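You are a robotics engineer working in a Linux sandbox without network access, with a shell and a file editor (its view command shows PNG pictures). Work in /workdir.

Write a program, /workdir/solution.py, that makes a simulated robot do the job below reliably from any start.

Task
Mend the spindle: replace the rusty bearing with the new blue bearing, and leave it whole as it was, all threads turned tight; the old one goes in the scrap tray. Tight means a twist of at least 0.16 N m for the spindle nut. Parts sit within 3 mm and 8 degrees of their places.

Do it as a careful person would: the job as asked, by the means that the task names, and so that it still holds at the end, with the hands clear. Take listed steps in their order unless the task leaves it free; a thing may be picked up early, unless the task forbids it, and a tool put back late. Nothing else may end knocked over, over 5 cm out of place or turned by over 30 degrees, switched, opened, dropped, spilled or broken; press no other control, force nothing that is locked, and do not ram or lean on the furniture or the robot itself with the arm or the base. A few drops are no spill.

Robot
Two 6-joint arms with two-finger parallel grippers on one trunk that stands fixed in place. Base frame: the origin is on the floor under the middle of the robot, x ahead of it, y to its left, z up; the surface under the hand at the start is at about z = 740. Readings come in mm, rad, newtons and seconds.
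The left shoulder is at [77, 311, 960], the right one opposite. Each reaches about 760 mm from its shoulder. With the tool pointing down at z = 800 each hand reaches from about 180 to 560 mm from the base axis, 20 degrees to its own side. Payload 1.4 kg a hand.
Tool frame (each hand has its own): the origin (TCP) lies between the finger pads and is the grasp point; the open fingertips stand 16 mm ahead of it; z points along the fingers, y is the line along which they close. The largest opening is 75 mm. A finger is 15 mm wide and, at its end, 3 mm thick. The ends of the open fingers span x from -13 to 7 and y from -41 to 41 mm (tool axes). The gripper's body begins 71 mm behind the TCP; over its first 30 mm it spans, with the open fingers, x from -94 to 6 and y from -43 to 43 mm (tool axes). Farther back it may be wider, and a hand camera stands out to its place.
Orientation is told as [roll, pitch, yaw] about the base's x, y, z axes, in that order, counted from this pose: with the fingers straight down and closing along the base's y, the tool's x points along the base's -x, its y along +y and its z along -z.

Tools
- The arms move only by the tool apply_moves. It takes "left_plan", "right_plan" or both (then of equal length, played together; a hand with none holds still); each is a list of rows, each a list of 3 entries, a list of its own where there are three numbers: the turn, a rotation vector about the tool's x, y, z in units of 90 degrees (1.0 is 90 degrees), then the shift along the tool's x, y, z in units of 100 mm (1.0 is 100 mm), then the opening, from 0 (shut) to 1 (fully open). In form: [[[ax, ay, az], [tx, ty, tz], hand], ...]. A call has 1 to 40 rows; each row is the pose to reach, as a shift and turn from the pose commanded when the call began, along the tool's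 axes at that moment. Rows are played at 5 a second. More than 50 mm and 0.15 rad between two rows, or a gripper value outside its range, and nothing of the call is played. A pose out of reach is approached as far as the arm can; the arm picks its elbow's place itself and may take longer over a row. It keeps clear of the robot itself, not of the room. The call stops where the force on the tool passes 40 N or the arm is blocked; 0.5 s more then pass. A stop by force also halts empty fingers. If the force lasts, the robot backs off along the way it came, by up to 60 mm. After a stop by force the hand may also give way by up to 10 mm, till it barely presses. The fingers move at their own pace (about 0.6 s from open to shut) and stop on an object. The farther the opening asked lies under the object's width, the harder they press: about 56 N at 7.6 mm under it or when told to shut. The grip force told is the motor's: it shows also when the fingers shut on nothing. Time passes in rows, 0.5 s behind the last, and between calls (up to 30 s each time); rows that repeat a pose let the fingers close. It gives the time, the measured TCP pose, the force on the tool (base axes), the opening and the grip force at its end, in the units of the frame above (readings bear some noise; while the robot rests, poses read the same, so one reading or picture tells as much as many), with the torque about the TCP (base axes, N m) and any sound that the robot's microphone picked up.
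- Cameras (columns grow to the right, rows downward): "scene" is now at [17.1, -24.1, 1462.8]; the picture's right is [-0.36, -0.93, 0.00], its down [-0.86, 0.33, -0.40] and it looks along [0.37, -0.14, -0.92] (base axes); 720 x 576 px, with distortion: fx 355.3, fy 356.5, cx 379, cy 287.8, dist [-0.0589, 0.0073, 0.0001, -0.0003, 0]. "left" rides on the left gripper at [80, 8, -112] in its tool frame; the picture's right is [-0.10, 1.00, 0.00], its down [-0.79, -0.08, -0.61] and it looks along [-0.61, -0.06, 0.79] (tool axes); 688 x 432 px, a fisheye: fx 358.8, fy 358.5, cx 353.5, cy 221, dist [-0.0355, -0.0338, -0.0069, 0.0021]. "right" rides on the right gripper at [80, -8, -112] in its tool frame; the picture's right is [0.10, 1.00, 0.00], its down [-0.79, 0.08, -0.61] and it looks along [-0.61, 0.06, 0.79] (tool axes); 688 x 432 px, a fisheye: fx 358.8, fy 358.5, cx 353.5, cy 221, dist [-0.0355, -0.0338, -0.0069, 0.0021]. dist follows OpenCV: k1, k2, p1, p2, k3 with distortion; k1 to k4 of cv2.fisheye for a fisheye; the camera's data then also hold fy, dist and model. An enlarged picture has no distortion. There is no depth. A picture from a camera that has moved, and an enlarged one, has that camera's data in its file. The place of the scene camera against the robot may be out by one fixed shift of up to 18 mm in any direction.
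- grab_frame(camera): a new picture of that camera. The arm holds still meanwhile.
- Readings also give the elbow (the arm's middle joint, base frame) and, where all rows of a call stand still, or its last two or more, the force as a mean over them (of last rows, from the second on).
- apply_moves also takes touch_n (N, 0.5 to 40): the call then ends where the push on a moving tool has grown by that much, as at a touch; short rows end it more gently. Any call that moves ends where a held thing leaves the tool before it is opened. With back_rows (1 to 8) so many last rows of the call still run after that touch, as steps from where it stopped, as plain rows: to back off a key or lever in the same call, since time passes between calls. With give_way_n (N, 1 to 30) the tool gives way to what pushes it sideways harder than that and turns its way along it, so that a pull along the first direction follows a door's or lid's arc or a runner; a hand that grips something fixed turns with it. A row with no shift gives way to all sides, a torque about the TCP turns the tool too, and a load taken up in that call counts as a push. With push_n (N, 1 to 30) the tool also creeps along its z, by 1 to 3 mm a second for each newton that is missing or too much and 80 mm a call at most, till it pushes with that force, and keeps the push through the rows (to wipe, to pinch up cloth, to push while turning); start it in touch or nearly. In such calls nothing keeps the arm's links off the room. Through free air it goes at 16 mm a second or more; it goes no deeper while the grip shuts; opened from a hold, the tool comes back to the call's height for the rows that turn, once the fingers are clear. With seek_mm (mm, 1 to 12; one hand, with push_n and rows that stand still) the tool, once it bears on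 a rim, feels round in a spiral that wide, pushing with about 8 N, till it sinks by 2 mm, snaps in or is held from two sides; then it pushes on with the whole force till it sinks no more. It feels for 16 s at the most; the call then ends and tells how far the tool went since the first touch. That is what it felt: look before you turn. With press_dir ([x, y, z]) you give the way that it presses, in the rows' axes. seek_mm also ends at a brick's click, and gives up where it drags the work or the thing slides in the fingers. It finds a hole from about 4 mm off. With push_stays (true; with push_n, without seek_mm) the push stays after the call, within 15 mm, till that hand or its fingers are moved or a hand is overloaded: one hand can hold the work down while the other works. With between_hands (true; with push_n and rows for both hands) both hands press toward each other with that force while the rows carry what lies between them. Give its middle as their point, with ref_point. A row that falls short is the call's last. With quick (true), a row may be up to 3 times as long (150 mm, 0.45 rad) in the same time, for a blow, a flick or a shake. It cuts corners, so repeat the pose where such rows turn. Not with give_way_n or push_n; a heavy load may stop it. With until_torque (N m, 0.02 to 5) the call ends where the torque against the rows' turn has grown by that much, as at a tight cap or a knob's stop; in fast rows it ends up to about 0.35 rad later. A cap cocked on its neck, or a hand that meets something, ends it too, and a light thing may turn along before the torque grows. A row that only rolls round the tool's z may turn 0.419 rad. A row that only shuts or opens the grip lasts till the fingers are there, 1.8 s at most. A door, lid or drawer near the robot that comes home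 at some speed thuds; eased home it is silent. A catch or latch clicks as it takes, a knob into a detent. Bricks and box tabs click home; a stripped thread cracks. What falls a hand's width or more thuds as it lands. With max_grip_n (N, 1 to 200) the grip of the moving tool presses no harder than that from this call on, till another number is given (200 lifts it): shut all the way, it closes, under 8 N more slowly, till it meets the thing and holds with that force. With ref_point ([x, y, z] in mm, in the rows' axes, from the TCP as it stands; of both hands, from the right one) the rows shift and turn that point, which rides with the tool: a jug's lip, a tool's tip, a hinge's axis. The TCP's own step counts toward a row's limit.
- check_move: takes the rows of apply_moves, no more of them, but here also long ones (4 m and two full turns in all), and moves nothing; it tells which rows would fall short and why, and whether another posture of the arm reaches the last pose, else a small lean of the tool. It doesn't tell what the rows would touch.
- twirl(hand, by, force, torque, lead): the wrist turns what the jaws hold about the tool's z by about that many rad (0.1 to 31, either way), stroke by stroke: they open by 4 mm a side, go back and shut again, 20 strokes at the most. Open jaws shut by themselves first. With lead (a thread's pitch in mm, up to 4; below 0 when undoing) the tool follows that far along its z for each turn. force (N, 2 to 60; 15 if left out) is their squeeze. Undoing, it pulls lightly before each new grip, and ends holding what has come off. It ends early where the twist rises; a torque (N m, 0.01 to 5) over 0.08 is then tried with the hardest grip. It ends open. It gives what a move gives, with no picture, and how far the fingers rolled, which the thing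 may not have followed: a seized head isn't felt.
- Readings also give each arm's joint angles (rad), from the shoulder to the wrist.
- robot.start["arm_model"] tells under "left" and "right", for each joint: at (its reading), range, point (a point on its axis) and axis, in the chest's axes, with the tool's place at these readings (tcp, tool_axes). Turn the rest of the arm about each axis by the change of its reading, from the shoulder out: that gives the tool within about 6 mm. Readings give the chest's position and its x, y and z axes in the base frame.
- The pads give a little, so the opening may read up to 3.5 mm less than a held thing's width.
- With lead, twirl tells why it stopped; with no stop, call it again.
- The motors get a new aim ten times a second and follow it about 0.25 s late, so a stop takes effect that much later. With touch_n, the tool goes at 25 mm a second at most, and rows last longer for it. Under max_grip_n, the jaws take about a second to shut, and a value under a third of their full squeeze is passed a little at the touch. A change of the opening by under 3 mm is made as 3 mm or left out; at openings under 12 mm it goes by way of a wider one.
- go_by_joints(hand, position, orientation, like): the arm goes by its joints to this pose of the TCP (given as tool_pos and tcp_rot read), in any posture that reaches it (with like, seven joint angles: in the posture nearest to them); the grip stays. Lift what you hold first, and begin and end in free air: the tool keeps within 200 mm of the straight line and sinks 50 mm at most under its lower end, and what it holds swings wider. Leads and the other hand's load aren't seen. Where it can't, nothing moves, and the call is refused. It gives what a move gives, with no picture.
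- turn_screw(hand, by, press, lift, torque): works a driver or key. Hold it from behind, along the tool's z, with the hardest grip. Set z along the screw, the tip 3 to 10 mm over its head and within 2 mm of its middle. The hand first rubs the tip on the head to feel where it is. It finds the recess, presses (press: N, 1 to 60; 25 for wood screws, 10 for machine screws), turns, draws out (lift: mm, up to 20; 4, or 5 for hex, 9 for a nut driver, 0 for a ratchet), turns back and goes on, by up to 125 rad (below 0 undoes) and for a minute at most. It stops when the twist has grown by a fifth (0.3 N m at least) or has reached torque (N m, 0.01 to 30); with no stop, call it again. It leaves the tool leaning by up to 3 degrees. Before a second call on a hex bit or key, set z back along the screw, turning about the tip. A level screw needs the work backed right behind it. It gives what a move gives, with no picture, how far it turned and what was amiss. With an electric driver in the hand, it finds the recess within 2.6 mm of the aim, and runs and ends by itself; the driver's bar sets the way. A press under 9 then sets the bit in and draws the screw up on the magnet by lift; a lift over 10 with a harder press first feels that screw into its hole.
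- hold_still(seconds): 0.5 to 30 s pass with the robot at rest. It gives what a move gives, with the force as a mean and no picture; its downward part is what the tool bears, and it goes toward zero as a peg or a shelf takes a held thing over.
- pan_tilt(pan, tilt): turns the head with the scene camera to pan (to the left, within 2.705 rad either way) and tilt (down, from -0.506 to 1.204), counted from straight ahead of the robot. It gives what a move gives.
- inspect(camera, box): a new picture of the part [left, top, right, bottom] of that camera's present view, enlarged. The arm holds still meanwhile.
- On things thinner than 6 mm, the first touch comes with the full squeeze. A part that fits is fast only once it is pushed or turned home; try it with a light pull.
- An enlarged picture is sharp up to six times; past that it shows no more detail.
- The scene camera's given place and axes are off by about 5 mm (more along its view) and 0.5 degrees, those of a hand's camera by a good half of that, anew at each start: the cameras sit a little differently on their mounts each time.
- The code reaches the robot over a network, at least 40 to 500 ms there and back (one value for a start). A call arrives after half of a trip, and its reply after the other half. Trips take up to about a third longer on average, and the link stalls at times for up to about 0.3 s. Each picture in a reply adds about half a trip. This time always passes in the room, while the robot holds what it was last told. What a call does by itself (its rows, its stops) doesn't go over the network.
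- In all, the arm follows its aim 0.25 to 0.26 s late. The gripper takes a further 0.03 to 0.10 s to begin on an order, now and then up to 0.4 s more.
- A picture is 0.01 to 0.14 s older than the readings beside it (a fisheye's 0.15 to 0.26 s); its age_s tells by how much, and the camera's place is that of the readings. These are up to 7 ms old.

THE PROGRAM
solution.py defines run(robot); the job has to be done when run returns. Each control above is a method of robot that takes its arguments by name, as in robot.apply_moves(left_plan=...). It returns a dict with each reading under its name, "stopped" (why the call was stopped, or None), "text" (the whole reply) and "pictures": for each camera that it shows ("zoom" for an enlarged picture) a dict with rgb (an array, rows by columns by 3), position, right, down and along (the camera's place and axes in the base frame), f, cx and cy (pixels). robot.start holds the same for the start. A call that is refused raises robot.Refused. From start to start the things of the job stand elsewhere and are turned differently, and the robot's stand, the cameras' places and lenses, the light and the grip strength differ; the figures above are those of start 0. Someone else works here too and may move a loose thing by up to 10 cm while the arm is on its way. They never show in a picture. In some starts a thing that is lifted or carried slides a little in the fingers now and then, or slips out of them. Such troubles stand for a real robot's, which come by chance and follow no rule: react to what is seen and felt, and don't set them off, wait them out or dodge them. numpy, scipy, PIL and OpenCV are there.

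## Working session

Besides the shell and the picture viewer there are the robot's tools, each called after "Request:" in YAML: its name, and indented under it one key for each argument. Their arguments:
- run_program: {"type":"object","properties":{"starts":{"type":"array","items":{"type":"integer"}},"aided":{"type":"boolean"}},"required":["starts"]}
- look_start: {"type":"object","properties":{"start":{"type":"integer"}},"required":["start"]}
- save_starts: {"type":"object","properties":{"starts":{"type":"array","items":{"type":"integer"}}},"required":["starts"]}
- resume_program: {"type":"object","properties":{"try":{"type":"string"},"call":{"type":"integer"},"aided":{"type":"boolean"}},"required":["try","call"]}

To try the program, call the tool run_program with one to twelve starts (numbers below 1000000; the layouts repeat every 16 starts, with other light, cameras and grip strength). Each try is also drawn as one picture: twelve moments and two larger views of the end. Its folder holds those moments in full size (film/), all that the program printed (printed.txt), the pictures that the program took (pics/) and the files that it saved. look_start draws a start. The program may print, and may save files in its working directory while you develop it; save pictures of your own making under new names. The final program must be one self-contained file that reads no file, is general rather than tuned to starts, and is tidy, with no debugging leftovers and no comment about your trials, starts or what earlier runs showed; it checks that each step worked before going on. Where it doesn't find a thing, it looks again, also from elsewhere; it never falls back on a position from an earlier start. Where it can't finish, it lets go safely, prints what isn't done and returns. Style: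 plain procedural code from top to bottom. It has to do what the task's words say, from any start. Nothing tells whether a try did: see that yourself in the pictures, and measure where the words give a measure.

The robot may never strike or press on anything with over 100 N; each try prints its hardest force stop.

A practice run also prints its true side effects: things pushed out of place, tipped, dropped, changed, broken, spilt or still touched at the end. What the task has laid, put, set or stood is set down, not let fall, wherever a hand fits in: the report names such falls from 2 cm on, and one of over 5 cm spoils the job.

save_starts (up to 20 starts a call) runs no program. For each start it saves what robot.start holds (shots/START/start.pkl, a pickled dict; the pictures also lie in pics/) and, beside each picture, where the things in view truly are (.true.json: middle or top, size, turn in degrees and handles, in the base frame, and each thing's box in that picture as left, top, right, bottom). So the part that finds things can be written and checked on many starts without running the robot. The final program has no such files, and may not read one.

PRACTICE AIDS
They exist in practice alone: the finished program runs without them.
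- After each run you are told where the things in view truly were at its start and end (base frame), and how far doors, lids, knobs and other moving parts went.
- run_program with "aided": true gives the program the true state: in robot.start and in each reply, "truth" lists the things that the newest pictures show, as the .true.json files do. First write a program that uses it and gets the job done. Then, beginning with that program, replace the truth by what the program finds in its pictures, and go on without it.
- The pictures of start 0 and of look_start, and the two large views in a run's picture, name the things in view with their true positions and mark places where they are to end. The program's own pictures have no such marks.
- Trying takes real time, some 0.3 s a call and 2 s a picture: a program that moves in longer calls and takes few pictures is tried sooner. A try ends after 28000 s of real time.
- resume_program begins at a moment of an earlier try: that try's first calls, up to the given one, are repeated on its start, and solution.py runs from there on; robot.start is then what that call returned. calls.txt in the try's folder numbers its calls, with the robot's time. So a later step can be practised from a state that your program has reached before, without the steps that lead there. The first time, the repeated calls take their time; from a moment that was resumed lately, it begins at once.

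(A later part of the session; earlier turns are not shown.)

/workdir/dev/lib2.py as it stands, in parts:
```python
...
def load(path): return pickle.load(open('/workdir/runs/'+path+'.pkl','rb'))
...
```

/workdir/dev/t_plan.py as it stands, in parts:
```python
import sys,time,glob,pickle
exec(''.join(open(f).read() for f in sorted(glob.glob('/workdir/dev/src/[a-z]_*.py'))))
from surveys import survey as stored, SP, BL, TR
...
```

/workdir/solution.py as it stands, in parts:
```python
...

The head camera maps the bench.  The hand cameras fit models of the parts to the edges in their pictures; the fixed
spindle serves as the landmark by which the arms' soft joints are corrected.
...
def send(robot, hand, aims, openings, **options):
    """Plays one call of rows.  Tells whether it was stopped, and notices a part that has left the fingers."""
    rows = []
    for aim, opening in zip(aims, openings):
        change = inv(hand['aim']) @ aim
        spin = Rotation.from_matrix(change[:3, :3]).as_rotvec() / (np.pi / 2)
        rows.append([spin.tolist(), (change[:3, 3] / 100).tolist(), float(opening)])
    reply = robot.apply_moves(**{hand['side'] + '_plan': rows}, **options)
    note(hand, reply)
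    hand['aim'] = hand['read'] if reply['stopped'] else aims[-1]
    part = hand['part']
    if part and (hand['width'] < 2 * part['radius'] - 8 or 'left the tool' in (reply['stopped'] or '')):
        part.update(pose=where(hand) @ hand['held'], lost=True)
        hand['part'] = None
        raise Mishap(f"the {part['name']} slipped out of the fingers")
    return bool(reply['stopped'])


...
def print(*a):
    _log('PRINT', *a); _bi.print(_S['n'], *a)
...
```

```bash
cd /workdir/runs/024_start8; grep -v "truth" log.txt | awk '$1>=176 && $1<=250' | grep -vE "settle|jaws|plan " | cut -c1-150
```

```text
 176  544.0   lay_aside left
 177  549.0    travel l [ -3.4   1.3 152.4] [ -0.2 -14.5 -21.3] w27.0 tw-0.01 foot [ -0.7   0.1 131.1] tilt 0.4 yaw -0.3
 178  549.0      fit check_hold 0.79 shift [-0.4 -0.  -0.3] turn [-0.1 -0.2  0.4]
 179  555.5    travel l [107.6  49.6  85.6] [ -0.  -14.3 -11.3] w27.0 tw-0.01 foot [110.7  48.9  64.7] tilt 0.1 yaw 9.4
 180  555.5    looks_bare True
 180  555.5    set_down left
 183  567.4     touch_down n2 l [109.9  48.1  20.5] [ -0.  -15.3 -11.7] w26.6 tw0.0 foot [113.4  47.3  -0.4] tilt 0.8 yaw 9.0
 183  567.4     leave left
 186  572.4        fit look_at 0.82 shift [0.8 0.6 0.8] turn [0.1 0.5 0. ]
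 186  572.4      note_pose spacer [114.2  47.9   0.4] tilt 0.2 yaw 9.0 seated False
 186  572.4  examine lower bearing
 187  578.2   travel l [ -4.9   2.5 133.6] [ -0.1 -14.4 -21.1] w50.0 tw0.06
 188  578.2     fit sight 0.77 shift [-0.1  0.1  0.3] turn [-0.   0.1 -0. ]
 188  578.2     fit look_at 0.88 shift [-0.1 -0.1 -0.1] turn [-0.2  0.   0. ]
 188  578.2   note_pose lower bearing [-0.1 -0.1 41.9] tilt 0.2 yaw -0.2 seated True
 188  578.2   is_rusty True
 188  578.2  carry lower bearing tray
 190  584.6   travel l [-4.2  2.1 80.3] [ -0.1 -14.5 -21.3] w63.6 tw0.03
 191  584.6     fit sight 0.78 shift [0.  0.1 0. ] turn [ 0. -0.  0.]
 191  584.6     fit look_at 0.83 shift [0.  0.  0.1] turn [ 0.1  0.2 -0. ]
 191  584.6   note_pose lower bearing [-0.1 -0.1 41.9] tilt 0.3 yaw -0.2 seated True
 191  584.6   take left lower bearing
 192  588.9    travel l [-4.4  1.1 80.2] [  0.  -14.6 -21.3] w63.6 tw-0.03
 194  592.2      fit sight 0.78 shift [ 0.  -0.4  0.1] turn [-0.  -0.1  0. ]
 194  592.2      fit look_at 0.81 shift [ 0.  -0.  -0.1] turn [ 0.1  0.2 -0. ]
 194  592.2    note_pose lower bearing [-0.1 -0.1 41.9] tilt 0.4 yaw -0.2 seated True
 198  604.7   lay_in_tray left
 199  612.5    travel l [  48.8 -150.9  122.5] [  0.1 -15.4 -35. ] w41.1 tw-0.05 foot [  50.8 -152.3  104.1] tilt 0.2 yaw -14.0
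 200  612.5      fit check_hold 0.78 shift [1.5 0.  1.2] turn [-0.1 -0.1  0.3]
 201  612.5      fit lay_in_tray 0.91 shift [-6.  14.8 -4.1] turn [-0.   0.2  0. ]
 202  618.5    travel l [  42.4 -136.7   81.9] [  0.  -14.9 -33.9] w41.1 tw-0.01 foot [  43.2 -137.3   61.9] tilt 0.3 yaw -13.1
 202  618.5    set_down left
 205  630.3     touch_down n2 l [  42.8 -136.4   24.1] [ -0.1 -15.3 -33.9] w41.1 tw0.02 foot [  43.8 -137.1    4.1] tilt 0.2 yaw -13.2
 205  630.3     leave left
 208  635.3        fit look_at 0.84 shift [0. 0. 1.] turn [ 0.2  0.3 -0. ]
 208  635.3      note_pose lower bearing [  43.8 -137.     5. ] tilt 0.2 yaw -13.2 seated False
 208  635.3  carry new bearing spindle
 210  642.8   travel l [-115.4  -70.5   80.3] [ -0.1 -14.6 -39.5] w64.0 tw0.01
 211  642.8   is_rusty False
 211  642.8   recognise new bearing 0.75 [-110.3  -74.9    0.4] tilt 1
 211  642.8   note_pose new bearing [-110.3  -74.9    0.4] tilt 0.5 yaw -0.0 seated False
 211  642.8   take left new bearing
 212  648.6    travel l [-113.   -72.3   79.5] [  0.1 -14.6 -39.4] w64.0 tw0.02
 215  656.0      fit look_at 0.01 shift [-0.  0. -0.] turn [ 0. -0. -0.]
 215  656.0  PRINT Trying again: the new bearing isn't where it was
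 215  656.0  seek new bearing
 215  656.0   survey 
 216  664.9    travel l [-191.1  317.   267.3] [-0.1  0.  20. ] w64.0 tw0.0
 219  664.9    is_rusty False
 219  664.9    recognise new bearing 0.71 [-163.8   11.2   -0.2] tilt 0
 219  664.9    recognise new bearing 0.24 [408.8 347.3  21.3] tilt 90
 219  664.9    note_pose new bearing [-163.8   11.2   -0.2] tilt 0.3 yaw 0.0 seated False
 219  664.9  carry new bearing spindle
 221  675.6   travel l [-164.6   12.8   80.5] [ -0.   -9.9 -51.9] w64.0 tw0.03
 222  675.6   is_rusty False
 222  675.6   recognise new bearing 0.76 [-163.6   10.5    0.6] tilt 1
 222  675.6   note_pose new bearing [-163.6   10.5    0.6] tilt 0.7 yaw 0.0 seated False
 222  675.6   take left new bearing
 223  681.2    travel l [-164.1   11.9   81.7] [ -0.  -10.1 -52.3] w64.0 tw-0.03
 225  685.5      fit look_at 0.84 shift [0.3 0.4 0.1] turn [-0.1 -0.3 -0. ]
 225  685.5    note_pose new bearing [-163.3   10.8    0.7] tilt 0.5 yaw 0.0 seated False
 228  694.5   slide_on left
 229  699.2    travel l [-164.6   12.7   82. ] [ -0.1  -9.8 -52.3] w41.1 tw0.06 foot [-164.1   11.9   63.5] tilt 0.7 yaw -0.0
 230  699.2      fit check_hold 0.85 shift [ 0.2 -0.   0.1] turn [ 0.1 -0.2 -0.1]
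 231  705.6    travel l [ -2.3   0.6 151.1] [  0.2  -9.8 -21.4] w41.1 tw0.01 foot [ -1.6   0.3 132.4] tilt 0.5 yaw 31.1
 231  705.6    line_up left
 233  708.7       fit check_hold 0.80 shift [-0.  -0.   0.1] turn [ 0.  0. -0.]
 233  708.7       fit sight 0.77 shift [0.3 0.3 0.4] turn [ 0. -0.  0.]
 235  716.1    play False l [ -2.3   0.3 133.8] [  0.4  -9.9 -21.3] w41.1 tw-0.01 foot [ -1.5   0.  115.1] tilt 0.4 yaw 31.3
 236  719.8    play False l [ -0.5   0.3 120.2] [  0.4 -10.4 -21.2] w41.1 tw0.03 foot [  0.5  -0.  101.4] tilt 0.2 yaw 31.4
 237  723.5    play False l [ -1.8  -0.7 106.6] [  0.2 -10.2 -21.2] w41.1 tw-0.03 foot [-0.9 -1.  87.9] tilt 0.2 yaw 31.3
 238  727.2    play False l [-1.4 -0.2 92.9] [  0.3 -10.2 -21.3] w41.1 tw-0.01 foot [-0.5 -0.5 74.2] tilt 0.1 yaw 31.2
 239  730.9    play False l [-1.2  0.2 79.1] [  0.2 -10.2 -21.3] w41.1 tw-0.01 foot [-0.3 -0.1 60.3] tilt 0.2 yaw 31.2
 240  734.7    play False l [-1.5 -0.5 65.4] [  0.5 -10.3 -21.3] w41.1 tw-0.02 foot [-0.5 -0.8 46.6] tilt 0.2 yaw 31.3
 241  738.2    play False l [-1.6 -0.8 60.1] [  0.3 -10.4 -21.4] w41.1 tw-0.02 foot [-0.6 -1.1 41.3] tilt 0.1 yaw 31.2
 242  741.5    play False l [-0.7  0.1 60.2] [  0.2 -10.4 -21.3] w41.1 tw0.03 foot [ 0.2 -0.3 41.4] tilt 0.2 yaw 31.2
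 242  741.5    leave left
 245  746.5       fit sight 0.77 shift [-0.6 -0.5 -0.1] turn [-0.   0.1 -0.1]
 245  746.5       fit look_at 0.78 shift [0.3 0.  0.3] turn [ 0.1  0.2 -0. ]
 245  746.5     note_pose new bearing [ 0.5 -0.2 41.7] tilt 0.2 yaw 31.2 seated True
 245  746.5  carry spacer spindle
 247  754.8   travel l [110.5  48.9  80.2] [ -0.2 -14.8 -11.5] w50.0 tw0.06
 248  754.8   recognise spacer 0.82 [114.3  48.6  -0.6] tilt 0
 248  754.8   note_pose spacer [114.3  48.6  -0.6] tilt 0.2 yaw 9.0 seated False
 248  754.8   take left spacer
 249  760.0    travel l [109.8  48.1  78.8] [ -0.1 -14.5 -11.4] w50.0 tw0.02
```

```bash
cd /workdir/runs/024_start8; grep -v "truth" log.txt | awk '$1>=250' | grep -E "play|slide_on|comes|start_thr|screw|fit (look|check)|STOP|PRINT" | sed 's/ l \[.*\] w/ w/' | cut -c1-120 | awk '{$2=""; print}' | head -130
```

```text
251  fit look_at 0.81 shift [-0.8 -1. -0.3] turn [-0.2 -0.2 -0. ]
257  slide_on left
259  fit check_hold 0.82 shift [-0.1 -0. -0.2] turn [-0.1 -0. 0.2]
262  fit check_hold 0.79 shift [ 0. -0. -0.1] turn [ 0.1 -0.1 -0.2]
265  play False w26.6 tw-0.02 foot [ 0.1 0.3 117. ] tilt 0.1 yaw -0.8
266  play False w26.6 tw-0.02 foot [ 1.2 0.6 104.5] tilt 0.2 yaw -0.8
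267  play False w26.6 tw0.0 foot [-0.3 1. 90.9] tilt 0.1 yaw -0.6
268  play False w26.6 tw-0.01 foot [-0.1 -0. 80.6] tilt 0.3 yaw -0.8
269  play False w26.6 tw0.01 foot [ 0.2 -0.1 68.4] tilt 0.2 yaw -0.7
270  play False w26.6 tw0.06 foot [-0.4 -0.1 55.4] tilt 0.1 yaw -0.9
271  play False w26.6 tw0.03 foot [ 0.2 -0.5 53. ] tilt 0.2 yaw -0.8
272  play False w26.6 tw-0.01 foot [-0.1 -0.9 52.9] tilt 0.4 yaw -0.8
275  fit look_at 0.80 shift [1. 0.7 0.4] turn [0.2 0. 0. ]
281  fit look_at 0.81 shift [ 0.1 -0.6 0.5] turn [-0.1 -0.4 -0. ]
283  slide_on left
285  fit check_hold 0.81 shift [ 0.2 -0. 0.1] turn [ 0.1 -0.1 -0.4]
288  fit check_hold 0.82 shift [ 0.1 0. -0.1] turn [-0. 0. 0.1]
293  play False w41.1 tw-0.01 foot [ -0.6 -0.2 119.4] tilt 0.1 yaw -0.0
294  play False w41.1 tw0.01 foot [ 0.3 -0.2 107.1] tilt 0.0 yaw 0.1
295  play False w41.1 tw-0.04 foot [-0.5 0.3 94.4] tilt 0.2 yaw 0.0
296  play False w41.1 tw-0.01 foot [-0.5 -0.9 83.5] tilt 0.3 yaw -0.2
297  play False w41.1 tw-0.09 foot [ 0. -0.6 77.2] tilt 0.3 yaw 0.2
298  play False w41.1 tw0.0 foot [-0.2 -0.7 77. ] tilt 0.3 yaw 0.0
301  fit look_at 0.81 shift [0.4 0.6 0.5] turn [ 0. 0.2 -0. ]
307  fit look_at 0.85 shift [ 0.3 0.5 -0.2] turn [0. 0. 0.]
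309  slide_on left
311  fit check_hold 0.80 shift [ 0.1 -0.1 0.2] turn [ 0.1 -0.6 -0.3]
316  fit check_hold 0.79 shift [-0. 0. 0.] turn [-0. -0. 0.]
318  play False w53.3 tw-0.02 foot [ 0.1 -1.2 118.4] tilt 0.2 yaw -0.3
319  play False w53.3 tw0.02 foot [ -1.6 -0.3 105.5] tilt 0.2 yaw -0.1
320  play False w53.3 tw0.0 foot [ 0.6 -0.3 92.6] tilt 0.2 yaw -0.2
321  play False w53.3 tw0.01 foot [ 2.4 -0.7 88.6] tilt 0.8 yaw -0.1
322  play False w53.3 tw0.06 foot [ 0.3 0.3 78.3] tilt 0.3 yaw -0.1
323  play False w53.3 tw0.04 foot [ 0.9 0.4 66.5] tilt 0.2 yaw -0.2
324  play False w53.3 tw0.02 foot [-0.6 -0.6 53. ] tilt 0.2 yaw -0.2
325  play False w53.3 tw-0.02 foot [ 0.2 -0.4 39.6] tilt 0.1 yaw -0.1
326  play False w53.3 tw0.03 foot [ 0.5 -0.2 39.1] tilt 0.3 yaw -0.2
329  fit look_at 0.82 shift [ 0.1 -0.2 0.6] turn [ 0. 0.2 -0. ]
335  fit look_at 0.69 shift [ 0.1 0.4 -0.1] turn [-0. -0.1 0.5]
337  slide_on left
339  fit check_hold 0.75 shift [-0.1 -0. -0.1] turn [ 0.2 -0.1 -0. ]
343  fit check_hold 0.81 shift [ 0. 0. -0.] turn [-0. 0. 0.1]
347  play False w48.5 tw0.01 foot [ 2.4 -0.4 121.1] tilt 0.6 yaw -0.2
348  play False w48.5 tw-0.02 foot [ 0.4 -0.3 108.4] tilt 0.1 yaw -0.0
349  play False w48.5 tw-0.02 foot [ 0.4 -0.1 95.4] tilt 0.2 yaw -0.3
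350  play False w48.5 tw-0.01 foot [ 0.6 -0.1 89.4] tilt 0.2 yaw -0.1
351  play False w48.5 tw0.02 foot [ 0.6 0.1 89.4] tilt 0.5 yaw -0.1
354  fit look_at 0.86 shift [-0.3 -0.2 0.3] turn [-0.1 0.3 -0.4]
360  fit look_at 0.83 shift [ 0.1 -0.8 -0.2] turn [ 0.1 -0.1 0. ]
362  start_thread left
364  fit check_hold 0.78 shift [-0. -0. 0.3] turn [ 0.1 -0.1 -0.3]
367  fit check_hold 0.81 shift [-0.1 0. 0.1] turn [-0. -0. 0.1]
372  play False w30.3 tw0.01 foot [ -0.2 -0.2 123.6] tilt 0.2 yaw 179.4
373  play False w30.3 tw0.09 foot [ 1. 1.2 122.6] tilt 0.2 yaw 0.5
374  comes_off False w30.3 tw-0.04 foot [ -0. 1.2 123.3] tilt 0.4 yaw 0.1
376  screw_down left nut
381  fit look_at 0.78 shift [-0.3 0.4 -0.4] turn [ 0.2 -0.3 0. ]
384  play False w30.3 tw0.12 foot [ 0.2 0. 121.6] tilt 0.1 yaw -180.0
391  play False w30.3 tw0.1 foot [ 0.7 1.7 120.8] tilt 0.1 yaw 179.9
396  play False w30.3 tw0.05 foot [ 0.1 0.6 120.4] tilt 0.3 yaw -179.7
401  play False w30.3 tw0.09 foot [ 0.4 1.1 119.2] tilt 0.3 yaw -179.6
405  fit look_at 0.77 shift [-0.3 0.2 0.3] turn [ 0.1 -0.3 0. ]
408  play False w30.3 tw0.09 foot [ 0.2 -0. 118.1] tilt 0.5 yaw 179.8
413  play False w30.3 tw0.11 foot [ 0.1 0.6 118.4] tilt 0.3 yaw -179.9
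420  play False w30.3 tw0.07 foot [ 0.3 0.2 116.7] tilt 0.4 yaw -179.6
425  play False w30.3 tw0.04 foot [ 0.6 0.4 117.7] tilt 0.1 yaw -180.0
429  fit look_at 0.74 shift [-0.3 0.2 0. ] turn [ 0.1 -0.3 0. ]
432  play False w30.3 tw0.09 foot [ 1.1 0.6 115.5] tilt 0.4 yaw 179.8
437  play False w30.3 tw0.09 foot [ 0.8 0.2 114.1] tilt 0.5 yaw -179.3
443  STOP stopped in row 14 (left hand): the torque grew by the amount asked; the commanded pose is now the me
443  play True w30.3 tw-0.18 foot [ -1.2 1. 114.1] tilt 0.1 yaw -86.1
444  play False w30.3 tw0.15 foot [ -1.5 0.4 113.9] tilt 0.2 yaw -86.7
445  play False w30.3 tw0.25 foot [ -1.6 0.5 114. ] tilt 0.3 yaw -88.2
446  play False w30.3 tw0.27 foot [ -1.6 0.5 113.9] tilt 0.4 yaw -90.0
447  play False w30.3 tw0.32 foot [ -1.5 0.5 114. ] tilt 0.3 yaw -91.7
448  play False w30.3 tw0.34 foot [ -1.4 0.6 114. ] tilt 0.3 yaw -93.5
449  play False w30.3 tw0.35 foot [ -1.5 0.5 113.9] tilt 0.1 yaw -95.6
450  play False w30.3 tw0.35 foot [ -1.3 0.7 114. ] tilt 0.1 yaw -97.6
451  play False w30.3 tw0.32 foot [ -1.2 0.6 113.9] tilt 0.2 yaw -99.8
452  play False w30.3 tw0.36 foot [ -1.1 0.5 113.8] tilt 0.1 yaw -101.3
453  play False w30.7 tw0.49 foot [ -1.1 0.6 113.7] tilt 0.2 yaw -102.6
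456  fit look_at 0.82 shift [ 0.7 -0.3 0.3] turn [-0.3 -0.2 0. ]
457  PRINT The spindle is mended.
```

Request:
run_program:
  starts: [0,1,4,5]
  aided: true

```text
start 0: the program ran to its end; ended at 1460 s after 446 calls; force stops 0; side effects: none; picture: runs/025_start0/film.png
truly, at the start (base frame, mm): blue bearing middle [273.0, 11.0, 746.0], turned 130.0 degrees; spindle housing middle [380.0, 50.0, 807.0], turned -90.0 degrees; belt pulley middle [380.0, 50.0, 841.0], turned -90.0 degrees; spindle nut middle [380.0, 50.0, 861.0], turned -90.0 degrees; scrap tray top [432.0, -107.0, 744.0], turned -133.0 degrees; scrap tray middle [432.0, -107.0, 753.0], turned -133.0 degrees
truly, at the end (base frame, mm): blue bearing middle [380.0, 50.0, 824.0], turned -101.0 degrees; spindle housing middle [380.0, 50.0, 807.0], turned -90.0 degrees; belt pulley middle [380.0, 50.0, 841.0], turned -88.0 degrees; spindle nut middle [380.0, 50.0, 861.0], turned -2.0 degrees; rusty bearing middle [436.0, -109.0, 750.0], turned -95.0 degrees; scrap tray top [432.0, -107.0, 744.0], turned -133.0 degrees
267 Trying again: the upper bearing isn't where it was
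446 The spindle is mended.
calls 446 clock 1460.2 real 1096 cpu 54

start 1: the program ran to its end; ended at 1480 s after 463 calls; force stops 0; side effects: none; picture: runs/025_start1/film.png
truly, at the start (base frame, mm): blue bearing middle [526.0, 247.0, 746.0], turned 56.0 degrees; spindle housing middle [430.0, 200.0, 807.0], turned -90.0 degrees; belt pulley middle [430.0, 200.0, 841.0], turned -90.0 degrees; spindle nut middle [430.0, 200.0, 861.0], turned -90.0 degrees; scrap tray top [510.0, -100.0, 744.0], turned -90.0 degrees; scrap tray middle [510.0, -100.0, 753.0], turned -90.0 degrees
truly, at the end (base frame, mm): spindle housing middle [431.0, 200.0, 807.0], turned -93.0 degrees; belt pulley middle [430.0, 200.0, 841.0], turned -90.0 degrees; spindle nut middle [430.0, 200.0, 861.0], turned -6.0 degrees; rusty bearing middle [517.0, -106.0, 750.0], turned -121.0 degrees; scrap tray top [510.0, -100.0, 744.0], turned -90.0 degrees
171 Trying again: the spacer slipped out of the fingers
226 Trying again: the new bearing slipped out of the fingers
463 The spindle is mended.
calls 463 clock 1480.3 real 1156 cpu 59

start 4: the program ran to its end; ended at 292 s after 93 calls; force stops 8, the hardest at 87 N; side effects: none; picture: runs/025_start4/film.png
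truly, at the start (base frame, mm): blue bearing middle [556.0, -224.0, 746.0], turned 163.0 degrees; spindle housing middle [530.0, 100.0, 807.0], turned -90.0 degrees; belt pulley middle [530.0, 100.0, 841.0], turned -90.0 degrees; spindle nut middle [530.0, 100.0, 861.0], turned -90.0 degrees; scrap tray top [385.0, -54.0, 744.0], turned -86.0 degrees; scrap tray middle [385.0, -54.0, 753.0], turned -86.0 degrees
truly, at the end (base frame, mm): blue bearing middle [556.0, -224.0, 746.0], turned 163.0 degrees; spindle housing middle [530.0, 100.0, 807.0], turned -90.0 degrees; belt pulley middle [530.0, 100.0, 841.0], turned -86.0 degrees; spindle nut middle [530.0, 100.0, 865.0], turned 97.0 degrees; scrap tray top [385.0, -54.0, 744.0], turned -86.0 degrees; spindle leaflet middle [797.0, 76.0, 873.0], turned -110.0 degrees; scrap tray middle [385.0, -54.0, 753.0], turned -86.0 degrees
62 Trying again: the left hand doesn't get to its place
64 Trying again: the left hand met something
66 Trying again: the left hand met something
68 Trying again: the left hand met something
70 Trying again: the left hand met something
72 Trying again: the left hand met something
74 Trying again: the left hand met something
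88 Trying again: the left hand doesn't get to its place
92 Trying again: the left hand met something
92 Giving up: the nut gave trouble again and again
93 The left hand stays where it is: the left hand met something
93 Not done: the rusty bearing is not in the tray; the spindle is not built up; the nut is not tight
calls 93 clock 291.6 real 240 cpu 13

start 5: the program ran to its end; ended at 1700 s after 516 calls; force stops 0; side effects: none; picture: runs/025_start5/film.png
truly, at the start (base frame, mm): blue bearing middle [445.0, 32.0, 746.0], turned 136.0 degrees; spindle housing middle [380.0, 100.0, 807.0], turned -90.0 degrees; belt pulley middle [380.0, 100.0, 841.0], turned -90.0 degrees; spindle nut middle [380.0, 100.0, 861.0], turned -90.0 degrees; scrap tray top [460.0, -200.0, 744.0], turned -90.0 degrees; scrap tray middle [460.0, -200.0, 753.0], turned -90.0 degrees; spindle leaflet middle [642.0, 113.0, 873.0], turned -80.0 degrees
truly, at the end (base frame, mm): spindle housing middle [381.0, 100.0, 807.0], turned -111.0 degrees; belt pulley middle [380.0, 100.0, 841.0], turned -90.0 degrees; spindle nut middle [380.0, 100.0, 861.0], turned -14.0 degrees; rusty bearing middle [454.0, -207.0, 750.0], turned 175.0 degrees; scrap tray top [460.0, -200.0, 744.0], turned -90.0 degrees; scrap tray middle [460.0, -200.0, 753.0], turned -90.0 degrees
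206 Trying again: the hand doesn't get into the tray
516 The spindle is mended.
calls 516 clock 1699.8 real 1202 cpu 78
```

```bash
cd /workdir/runs/025_start4; cat log.txt | cut -c1-175 | sed -n 1,125p
```

```text
   1    1.3        truth blue bearing (556.0, -224.0, 746.0) 163.0 0
   1    1.3        truth spindle housing (530.0, 100.0, 807.0) -90.0 0
   1    1.3        truth belt pulley (530.0, 100.0, 841.0) -90.0 0
   1    1.3        truth spindle nut (530.0, 100.0, 861.0) -90.0 0
   1    1.3        truth scrap tray (385.0, -54.0, 753.0) -86.0 0
   5    6.2  survey 
   7    6.2   is_rusty False
   7    6.2   recognise new bearing 0.69 [  26.7 -323.1   -0.3] tilt 1
   7    6.2   note_pose new bearing [  26.7 -323.1   -0.3] tilt 0.6 yaw 0.0 seated False
   7    6.2  carry nut aside
   7    6.2   plan left [ -2.4   1.  133.3] [ -0.  -15.  -22.9] aside
   7    6.2   calibrate left
   8   20.6          truth spindle leaflet (797.0, 76.0, 873.0) -110.0 0
   8   20.6    travel l [-68.3  28.8 186.6] [ -0.1 -14.8 -22.9] w75.1 tw0.03
   9   20.6      fit calibrate 0.94 shift [-2.1  2.7  2. ] turn [-0.  0.  0.]
  10   20.6      fit sight 0.48 shift [  3.1 -16.9  -8.7] turn [-1.7 -0.  -4.3]
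  11   27.1    travel l [-71.8 -19.4 184.8] [  0.4 -14.4  17.2] w75.1 tw0.03
  12   27.1      fit sight 0.78 shift [ 6.3 -3.1 -0.1] turn [-0.4 -3.   0.1]
  13   33.8    travel l [-35.   65.  183.5] [ -0.4 -14.7 -63. ] w75.1 tw0.03
  14   33.8      fit sight 0.74 shift [4.8 0.8 1.4] turn [-0.6 -2.5  0.1]
  15   36.8   jaws l [-32.4  62.5 183.6] [ -1.8 -13.4 -62.8] w54.4 tw0.01
  16   41.4   travel l [ -3.1   0.4 154.9] [ -0.1 -14.9 -22.9] w54.4 tw0.01
  17   41.4     fit sight 0.76 shift [2.4 0.  1.6] turn [ 0.2 -0.7  0.1]
  17   41.4     fit look_at 0.77 shift [-0.1  0.1  0.2] turn [-0.2 -0.1 -0. ]
  17   41.4   note_pose nut [ -0.1   0.1 114.2] tilt 0.2 yaw 0.4 seated True
  17   41.4   unscrew left nut
  17   41.4    plan_strokes (90, 11)
  18   48.7    travel l [ 20.1  -7.2 154.9] [   5.2  -11.  -114. ] w54.4 tw0.05
  21   57.0    settle n2 miss [0.9 0.1 2.1] l [ -0.3   1.8 135.2] [  -0.2  -11.1 -113. ] w54.4 tw0.0
  22   57.0      fit sight 0.69 shift [ 2.5 -0.8  0.1] turn [ 0.   0.3 -0.3]
  22   57.0      fit look_at 0.72 shift [0.5 0.3 0.8] turn [-0.1  0.1 -0. ]
  22   57.0    note_pose nut [  0.4   0.5 115. ] tilt 0.3 yaw 0.4 seated True
  25   67.7          truth belt pulley (530.0, 100.0, 841.0) -91.0 0
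  27   74.2    settle n5 miss [-0.1  0.3 -2.6] l [  0.9   1.5 136.6] [   0.2  -11.  -112.8] w54.4 tw0.05
  28   76.5    jaws l [  1.8   1.4 135.9] [   0.3  -11.  -112.5] w30.9 tw0.05
  29   82.9          truth spindle nut (530.0, 100.0, 861.0) 81.0 0
  29   82.9    play False l [  0.1  -1.  136.4] [ -0.4 -11.5  66.7] w30.3 tw-0.08 foot [  1.    0.6 114.8] tilt 0.8 yaw 179.8
  30   84.5    jaws l [  0.4  -1.6 135. ] [ -0.4 -11.5  66.5] w54.4 tw-0.02
  36  107.8          truth belt pulley (530.0, 100.0, 841.0) -93.0 0
  37  111.0    settle n6 miss [ 1.1  0.  -0.4] l [ -0.3   1.7 135.3] [  -0.2  -11.  -112.6] w54.4 tw0.03
  38  113.4    jaws l [  1.4   0.7 133.7] [   0.1  -11.  -112.6] w30.6 tw0.01
  39  119.8          truth spindle nut (530.0, 100.0, 862.0) -100.0 0
  39  119.8    play False l [  0.4  -2.  134.6] [ -0.2 -11.2  66.9] w30.6 tw-0.1 foot [  1.1  -0.6 115.2] tilt 0.2 yaw 179.9
  40  121.5          truth spindle nut (530.0, 100.0, 862.0) -99.0 0
  40  121.5    jaws l [ -0.7  -2.9 134. ] [ -0.1 -11.2  66.8] w53.4 tw-0.01
  44  137.9    settle n3 miss [-0.9  0.3 -1.6] l [  1.7   1.5 137.3] [   0.5  -11.  -113. ] w53.4 tw0.05
  45  140.2    jaws l [  0.7   1.3 138.3] [   0.5  -11.  -112.5] w30.3 tw0.06
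  46  146.7          truth spindle nut (530.0, 100.0, 863.0) 79.0 0
  46  146.7    play False l [ -1.3  -1.3 136.7] [  0.2 -11.4  65.2] w30.3 tw-0.11 foot [ -0.4   0.6 116.1] tilt 0.5 yaw 178.5
  47  148.4    jaws l [ -0.7  -2.2 138.2] [ -0.1 -11.4  65.3] w54.4 tw0.0
  49  158.5    settle n1 miss [ 0.6  0.3 -1.4] l [  0.1   1.5 138.1] [   0.2  -11.1 -113. ] w54.4 tw-0.02
  50  160.8    jaws l [  1.    1.3 135.1] [   0.3  -11.  -113.1] w30.6 tw0.02
  51  167.5          truth spindle nut (530.0, 100.0, 864.0) -101.0 0
  51  167.5    play False l [ -1.4  -2.1 135.2] [  0.1 -11.1  66.7] w30.6 tw-0.03 foot [ -0.8  -0.7 114.7] tilt 0.1 yaw -179.9
  52  169.2    jaws l [  1.   -3.6 138.5] [ -0.7 -11.1  66.7] w53.4 tw-0.03
  54  179.4          truth spindle nut (530.0, 100.0, 864.0) -100.0 0
  55  183.0          truth spindle nut (530.0, 100.0, 864.0) -98.0 0
  62  207.1          truth spindle nut (530.0, 100.0, 864.0) -97.0 0
  62  207.1  PRINT Trying again: the left hand doesn't get to its place
  62  207.1  carry nut aside
  62  207.1   plan left [ -2.4   1.  137.7] [ -0.  -15.  -22.9] aside
  63  208.6   jaws l [ 13.   -3.9 141.8] [   3.   -11.  -111.1] w53.7 tw0.07
  64  209.9   STOP stopped in row 3 (left hand): the force on the tool passed its limit at 46 N (the readings are from after the 
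  64  209.9         truth spindle nut (530.0, 100.0, 864.0) -88.0 0
  64  209.9  PRINT Trying again: the left hand met something
  64  209.9  carry nut aside
  64  209.9   plan left [ -2.4   1.  137.7] [ -0.  -15.  -22.9] aside
  65  211.5   jaws l [ 14.2  -4.1 136.9] [   2.8  -10.9 -108. ] w54.4 tw-0.06
  66  212.8   STOP stopped in row 3 (left hand): the force on the tool passed its limit at 40 N (the readings are from after the 
  66  212.8         truth spindle nut (530.0, 100.0, 864.0) -87.0 0
  66  212.8  PRINT Trying again: the left hand met something
  66  212.8  carry nut aside
  66  212.8   plan left [ -2.4   1.  137.7] [ -0.  -15.  -22.9] aside
  67  214.4   jaws l [ 15.1  -3.  134.2] [   2.6  -11.  -106.4] w54.7 tw-0.13
  68  215.8   STOP stopped in row 2 (left hand): the force on the tool passed its limit at 40 N (the readings are from after the 
  68  215.8         truth spindle nut (530.0, 100.0, 864.0) -86.0 0
  68  215.8  PRINT Trying again: the left hand met something
  68  215.8  carry nut aside
  68  215.8   plan left [ -2.4   1.  137.7] [ -0.  -15.  -22.9] aside
  69  217.2   jaws l [ 15.8  -1.7 133.4] [   2.5  -10.7 -103.2] w55.1 tw-0.08
  70  218.7   STOP stopped in row 3 (left hand): the force on the tool passed its limit at 41 N (the readings are from after the 
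  70  218.7         truth belt pulley (530.0, 100.0, 842.0) -93.0 0
  70  218.7         truth spindle nut (530.0, 100.0, 864.0) -81.0 0
  70  218.7  PRINT Trying again: the left hand met something
  70  218.7  carry nut aside
  70  218.7   plan left [ -2.4   1.  137.7] [ -0.  -15.  -22.9] aside
  71  220.2   jaws l [ 14.3  -2.5 133.2] [   2.2  -10.9 -102.5] w54.1 tw0.09
  72  221.7   STOP stopped in row 2 (left hand): the force on the tool passed its limit at 41 N (the readings are from after the 
  72  221.7         truth spindle nut (530.0, 100.0, 864.0) -80.0 0
  72  221.7  PRINT Trying again: the left hand met something
  72  221.7  carry nut aside
  72  221.7   plan left [ -2.4   1.  137.7] [ -0.  -15.  -22.9] aside
  73  223.4         truth belt pulley (530.0, 100.0, 841.0) -93.0 0
  73  223.4   jaws l [ 13.7  -1.4 133.2] [   2.3  -10.9 -101.9] w54.4 tw0.04
  74  224.9   STOP stopped in row 4 (left hand): the force on the tool passed its limit at 43 N (the readings are from after the 
  74  224.9         truth spindle nut (530.0, 100.0, 865.0) 9.0 0
  74  224.9  PRINT Trying again: the left hand met something
  74  224.9  carry nut aside
  74  224.9   plan left [ -2.4   1.  137.7] [ -0.  -15.  -22.9] aside
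  75  226.4         truth spindle nut (530.0, 100.0, 864.0) -9.0 0
  75  226.4   jaws l [ 15.5 -17.3 147. ] [   4.5  -13.3 -104.6] w54.1 tw0.0
  76  232.3   travel l [-16.7  22.4 151.8] [  2.3  -9.  -24.5] w54.1 tw0.03
  77  232.3     fit sight 0.75 shift [-1.4  1.3  0.5] turn [ 0.1 -0.3  0.2]
  77  232.3     fit look_at 0.78 shift [-0.   0.  -0.6] turn [-0.2 -0.2  0. ]
  77  232.3   note_pose nut [ -0.    0.  117.9] tilt 0.3 yaw 0.4 seated False
  77  232.3   unscrew left nut
  77  232.3    plan_strokes (90, 11)
  78  239.9          truth spindle nut (530.0, 100.0, 864.0) -17.0 0
  78  239.9    travel l [ 28.    6.5 151.3] [   5.3   -8.5 -114.6] w54.1 tw0.03
  79  241.7          truth spindle nut (530.0, 100.0, 864.0) -16.0 0
  81  248.9          truth belt pulley (530.0, 100.0, 841.0) -90.0 0
  82  252.6          truth belt pulley (530.0, 100.0, 841.0) -89.0 0
  84  259.8          truth belt pulley (530.0, 100.0, 841.0) -88.0 0
  85  263.2          truth belt pulley (530.0, 100.0, 841.0) -87.0 0
  86  266.9          truth belt pulley (530.0, 100.0, 841.0) -86.0 0
  87  270.6          truth belt pulley (530.0, 100.0, 842.0) -86.0 0
  88  274.3          truth belt pulley (530.0, 100.0, 841.0) -86.0 0
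  88  274.3  PRINT Trying again: the left hand doesn't get to its place
  88  274.3  carry nut aside
  88  274.3   plan left [ -2.4   1.1 137.1] [ -0.  -15.  -22.9] aside
  89  275.9         truth belt pulley (530.0, 100.0, 842.0) -86.0 1
  89  275.9   jaws l [ -2.2  18.3 129.9] [  -2.5   -8.6 -112.5] w54.1 tw0.02
  90  282.5         truth belt pulley (530.0, 100.0, 841.0) -86.0 0
  90  282.5         truth spindle nut (530.0, 100.0, 864.0) -19.0 0
  90  282.5   travel l [-17.4  14.8 148.2] [  1.2  -9.5 -23.1] w54.1 tw-0.04
```

View /workdir/runs/025_start4/film.png

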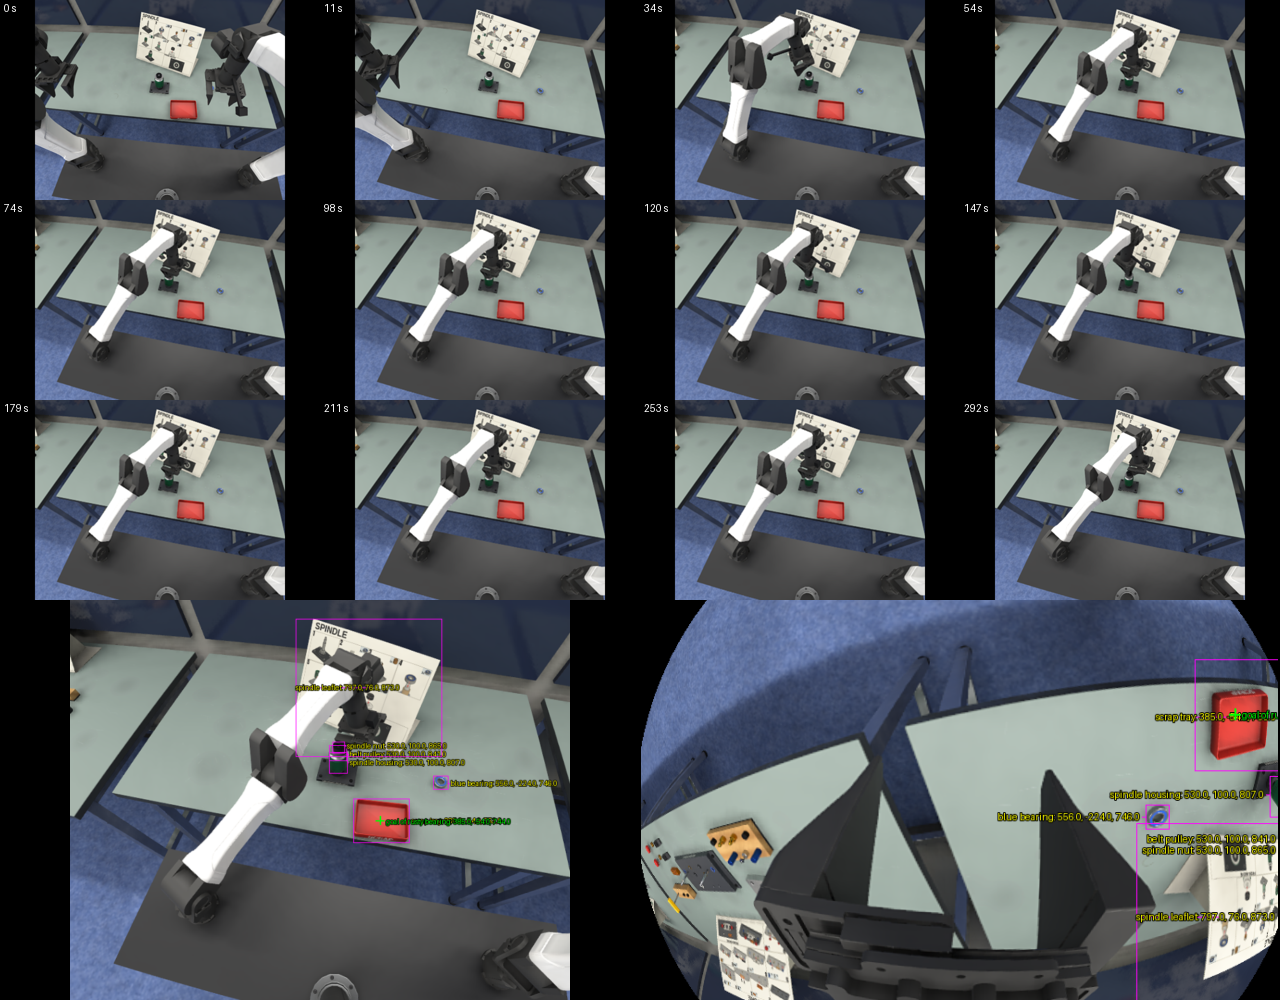

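```bash
cd /workdir/dev && cat > replay.py <<'E'
"""replay(run, until, source=None): runs the run's own solution.py on its recorded replies up to call `until`; returns its globals."""
import pickle,os,sys,numpy as np,cv2,glob
class Halt(BaseException): pass
class Refused(Exception): pass
def records(run):
    f=open(f'/workdir/runs/{run}/rec.pkl','rb'); start=pickle.load(f); recs=[]
    while True:
        try: recs.append(pickle.load(f))
        except EOFError: return start,recs
def unpack(reply):
    reply=dict(reply); reply['pictures']={c:{**p,'rgb':cv2.imdecode(p['rgb'],1)} for c,p in reply['pictures'].items()}; return reply
class Fake:
    offline=True; Refused=Refused
    def __init__(s,run,until,watch=None): s.start,s.recs=records(run); s.n=0; s.until=until; s.watch=watch
    def __getattr__(s,name):
        def call(**kw):
            if s.n>=min(s.until,len(s.recs)): raise Halt
            rn,rk,reply=s.recs[s.n]; s.n+=1
            assert rn==name,(s.n,rn,name)
            if s.watch: s.watch(s.n,name,kw,reply)
            return unpack(reply)
        return call
def replay(run,until,watch=None,on_fit=None,patch=''):
    os.makedirs('/tmp/rp',exist_ok=True); os.chdir('/tmp/rp')
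    G={}; replay.G=G
    exec(compile(open(f'/workdir/runs/{run}/solution.py').read()+patch,'sol','exec'),G)
    if on_fit: G['_S']['on_fit']=on_fit
    try: G['run'](Fake(run,until,watch))
    except Halt: pass
    return G
E
cat > /tmp/t.py <<'E'
import sys; sys.path.insert(0,'/workdir/dev')
from replay import *
def watch(n,name,kw,reply):
    G=replay.G
    if name=='apply_moves' and n in (18,19,20,21,24,29,31,32,33,53,54,55,56,57):
        h=G['_S']['job']['hands'][0]; row=kw['left_plan'][-1]
        aim=h['aim']@G['rigid'](G['turn'](np.array(row[0])*np.pi/2),np.array(row[1])*100)
        q,short=G['inverse'](h['chain'],aim,h['joints'])
        print(n,len(kw['left_plan']),'aim',aim[:3,3],'read',np.array(reply['left_tool_pos']),'qaim',(q*1000).round(0),round(short,1),'q',(np.array(reply['left_joint angles'])[[0,1,3,4,5,6]]*1000),'sag',(h['sag']*1000).round(0))
        if n in (18,54): print(reply['text'][:600])
G=replay('025_start4',60,watch)
h=G['_S']['job']['hands'][0]; print(h['chain']['range']*1000,h['error']*1000)
E
python3 /tmp/t.py
```

```text
Traceback (most recent call last):
  File "/tmp/t.py", line 11, in <module>
    G=replay('025_start4',60,watch)
  File "/workdir/dev/replay.py", line 28, in replay
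    try: G['run'](Fake(run,until,watch))
                  ~~~~^^^^^^^^^^^^^^^^^
  File "/workdir/dev/replay.py", line 14, in __init__
    def __init__(s,run,until,watch=None): s.start,s.recs=records(run); s.n=0; s.until=until; s.watch=watch
                                                         ~~~~~~~^^^^^
  File "/workdir/dev/replay.py", line 6, in records
    f=open(f'/workdir/runs/{run}/rec.pkl','rb'); start=pickle.load(f); recs=[]
FileNotFoundError: [Errno 2] No such file or directory: '/workdir/runs/025_start4/rec.pkl'
```

```bash
cd /workdir/runs; ls -la 025_start4 025_start0 | head -40; ls 025_start4/pics | head -40 | tr '\n' ' '; cat 025_start4/printed.txt | tail -5; head -30 025_start4/calls.txt | tail -14
```

```text
025_start0:
total 1328
drwxr-xr-x  4 agent agent    4096 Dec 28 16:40 .
drwxr-xr-x 62 agent agent    4096 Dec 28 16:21 ..
-rw-r--r--  1 agent agent   10387 Jan  1  1970 calls.txt
drwxr-xr-x  2 agent agent    4096 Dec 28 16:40 film
-rw-r--r--  1 agent agent 1154532 Jan  1  1970 film.png
-rw-r--r--  1 agent agent   97086 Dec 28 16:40 log.txt
drwxr-xr-x  2 agent agent    4096 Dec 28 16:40 pics
-rw-r--r--  1 agent agent     122 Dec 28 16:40 printed.txt
-rw-r--r--  1 agent agent   70788 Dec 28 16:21 solution.py

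025_start4:
total 1304
drwxr-xr-x  4 agent agent    4096 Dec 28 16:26 .
drwxr-xr-x 62 agent agent    4096 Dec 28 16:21 ..
-rw-r--r--  1 agent agent    2047 Jan  1  1970 calls.txt
drwxr-xr-x  2 agent agent    4096 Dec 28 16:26 film
-rw-r--r--  1 agent agent 1223913 Jan  1  1970 film.png
-rw-r--r--  1 agent agent   10066 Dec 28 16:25 log.txt
drwxr-xr-x  2 agent agent    4096 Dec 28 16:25 pics
-rw-r--r--  1 agent agent     680 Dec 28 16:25 printed.txt
-rw-r--r--  1 agent agent   70788 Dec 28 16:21 solution.py
000_left.json 000_left.png 000_right.json 000_right.png 000_scene.json 000_scene.png 005_scene.json 005_scene.png 006_zoom.json 006_zoom.png 007_scene.json 007_scene.png 008_zoom.json 008_zoom.png 011_zoom.json 011_zoom.png 012_zoom.json 012_zoom.png 015_zoom.json 015_zoom.png 018_zoom.json 018_zoom.png 022_zoom.json 022_zoom.png 029_zoom.json 029_zoom.png 103_zoom.json 103_zoom.png 121_zoom.json 121_zoom.png 92 Trying again: the left hand met something
92 Giving up: the nut gave trouble again and again
93 The left hand stays where it is: the left hand met something
93 Not done: the rusty bearing is not in the tray; the spindle is not built up; the nut is not tight
calls 93 clock 291.6 real 240 cpu 13
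17 41.8 s inspect
18 48.7 s apply_moves
19 50.5 s apply_moves
20 53.8 s apply_moves
21 57.0 s apply_moves
22 57.5 s inspect
23 61.3 s apply_moves
24 64.5 s apply_moves
25 67.7 s apply_moves
26 71.0 s apply_moves
27 74.2 s apply_moves
28 76.5 s apply_moves
29 82.9 s apply_moves
30 84.5 s apply_moves
```

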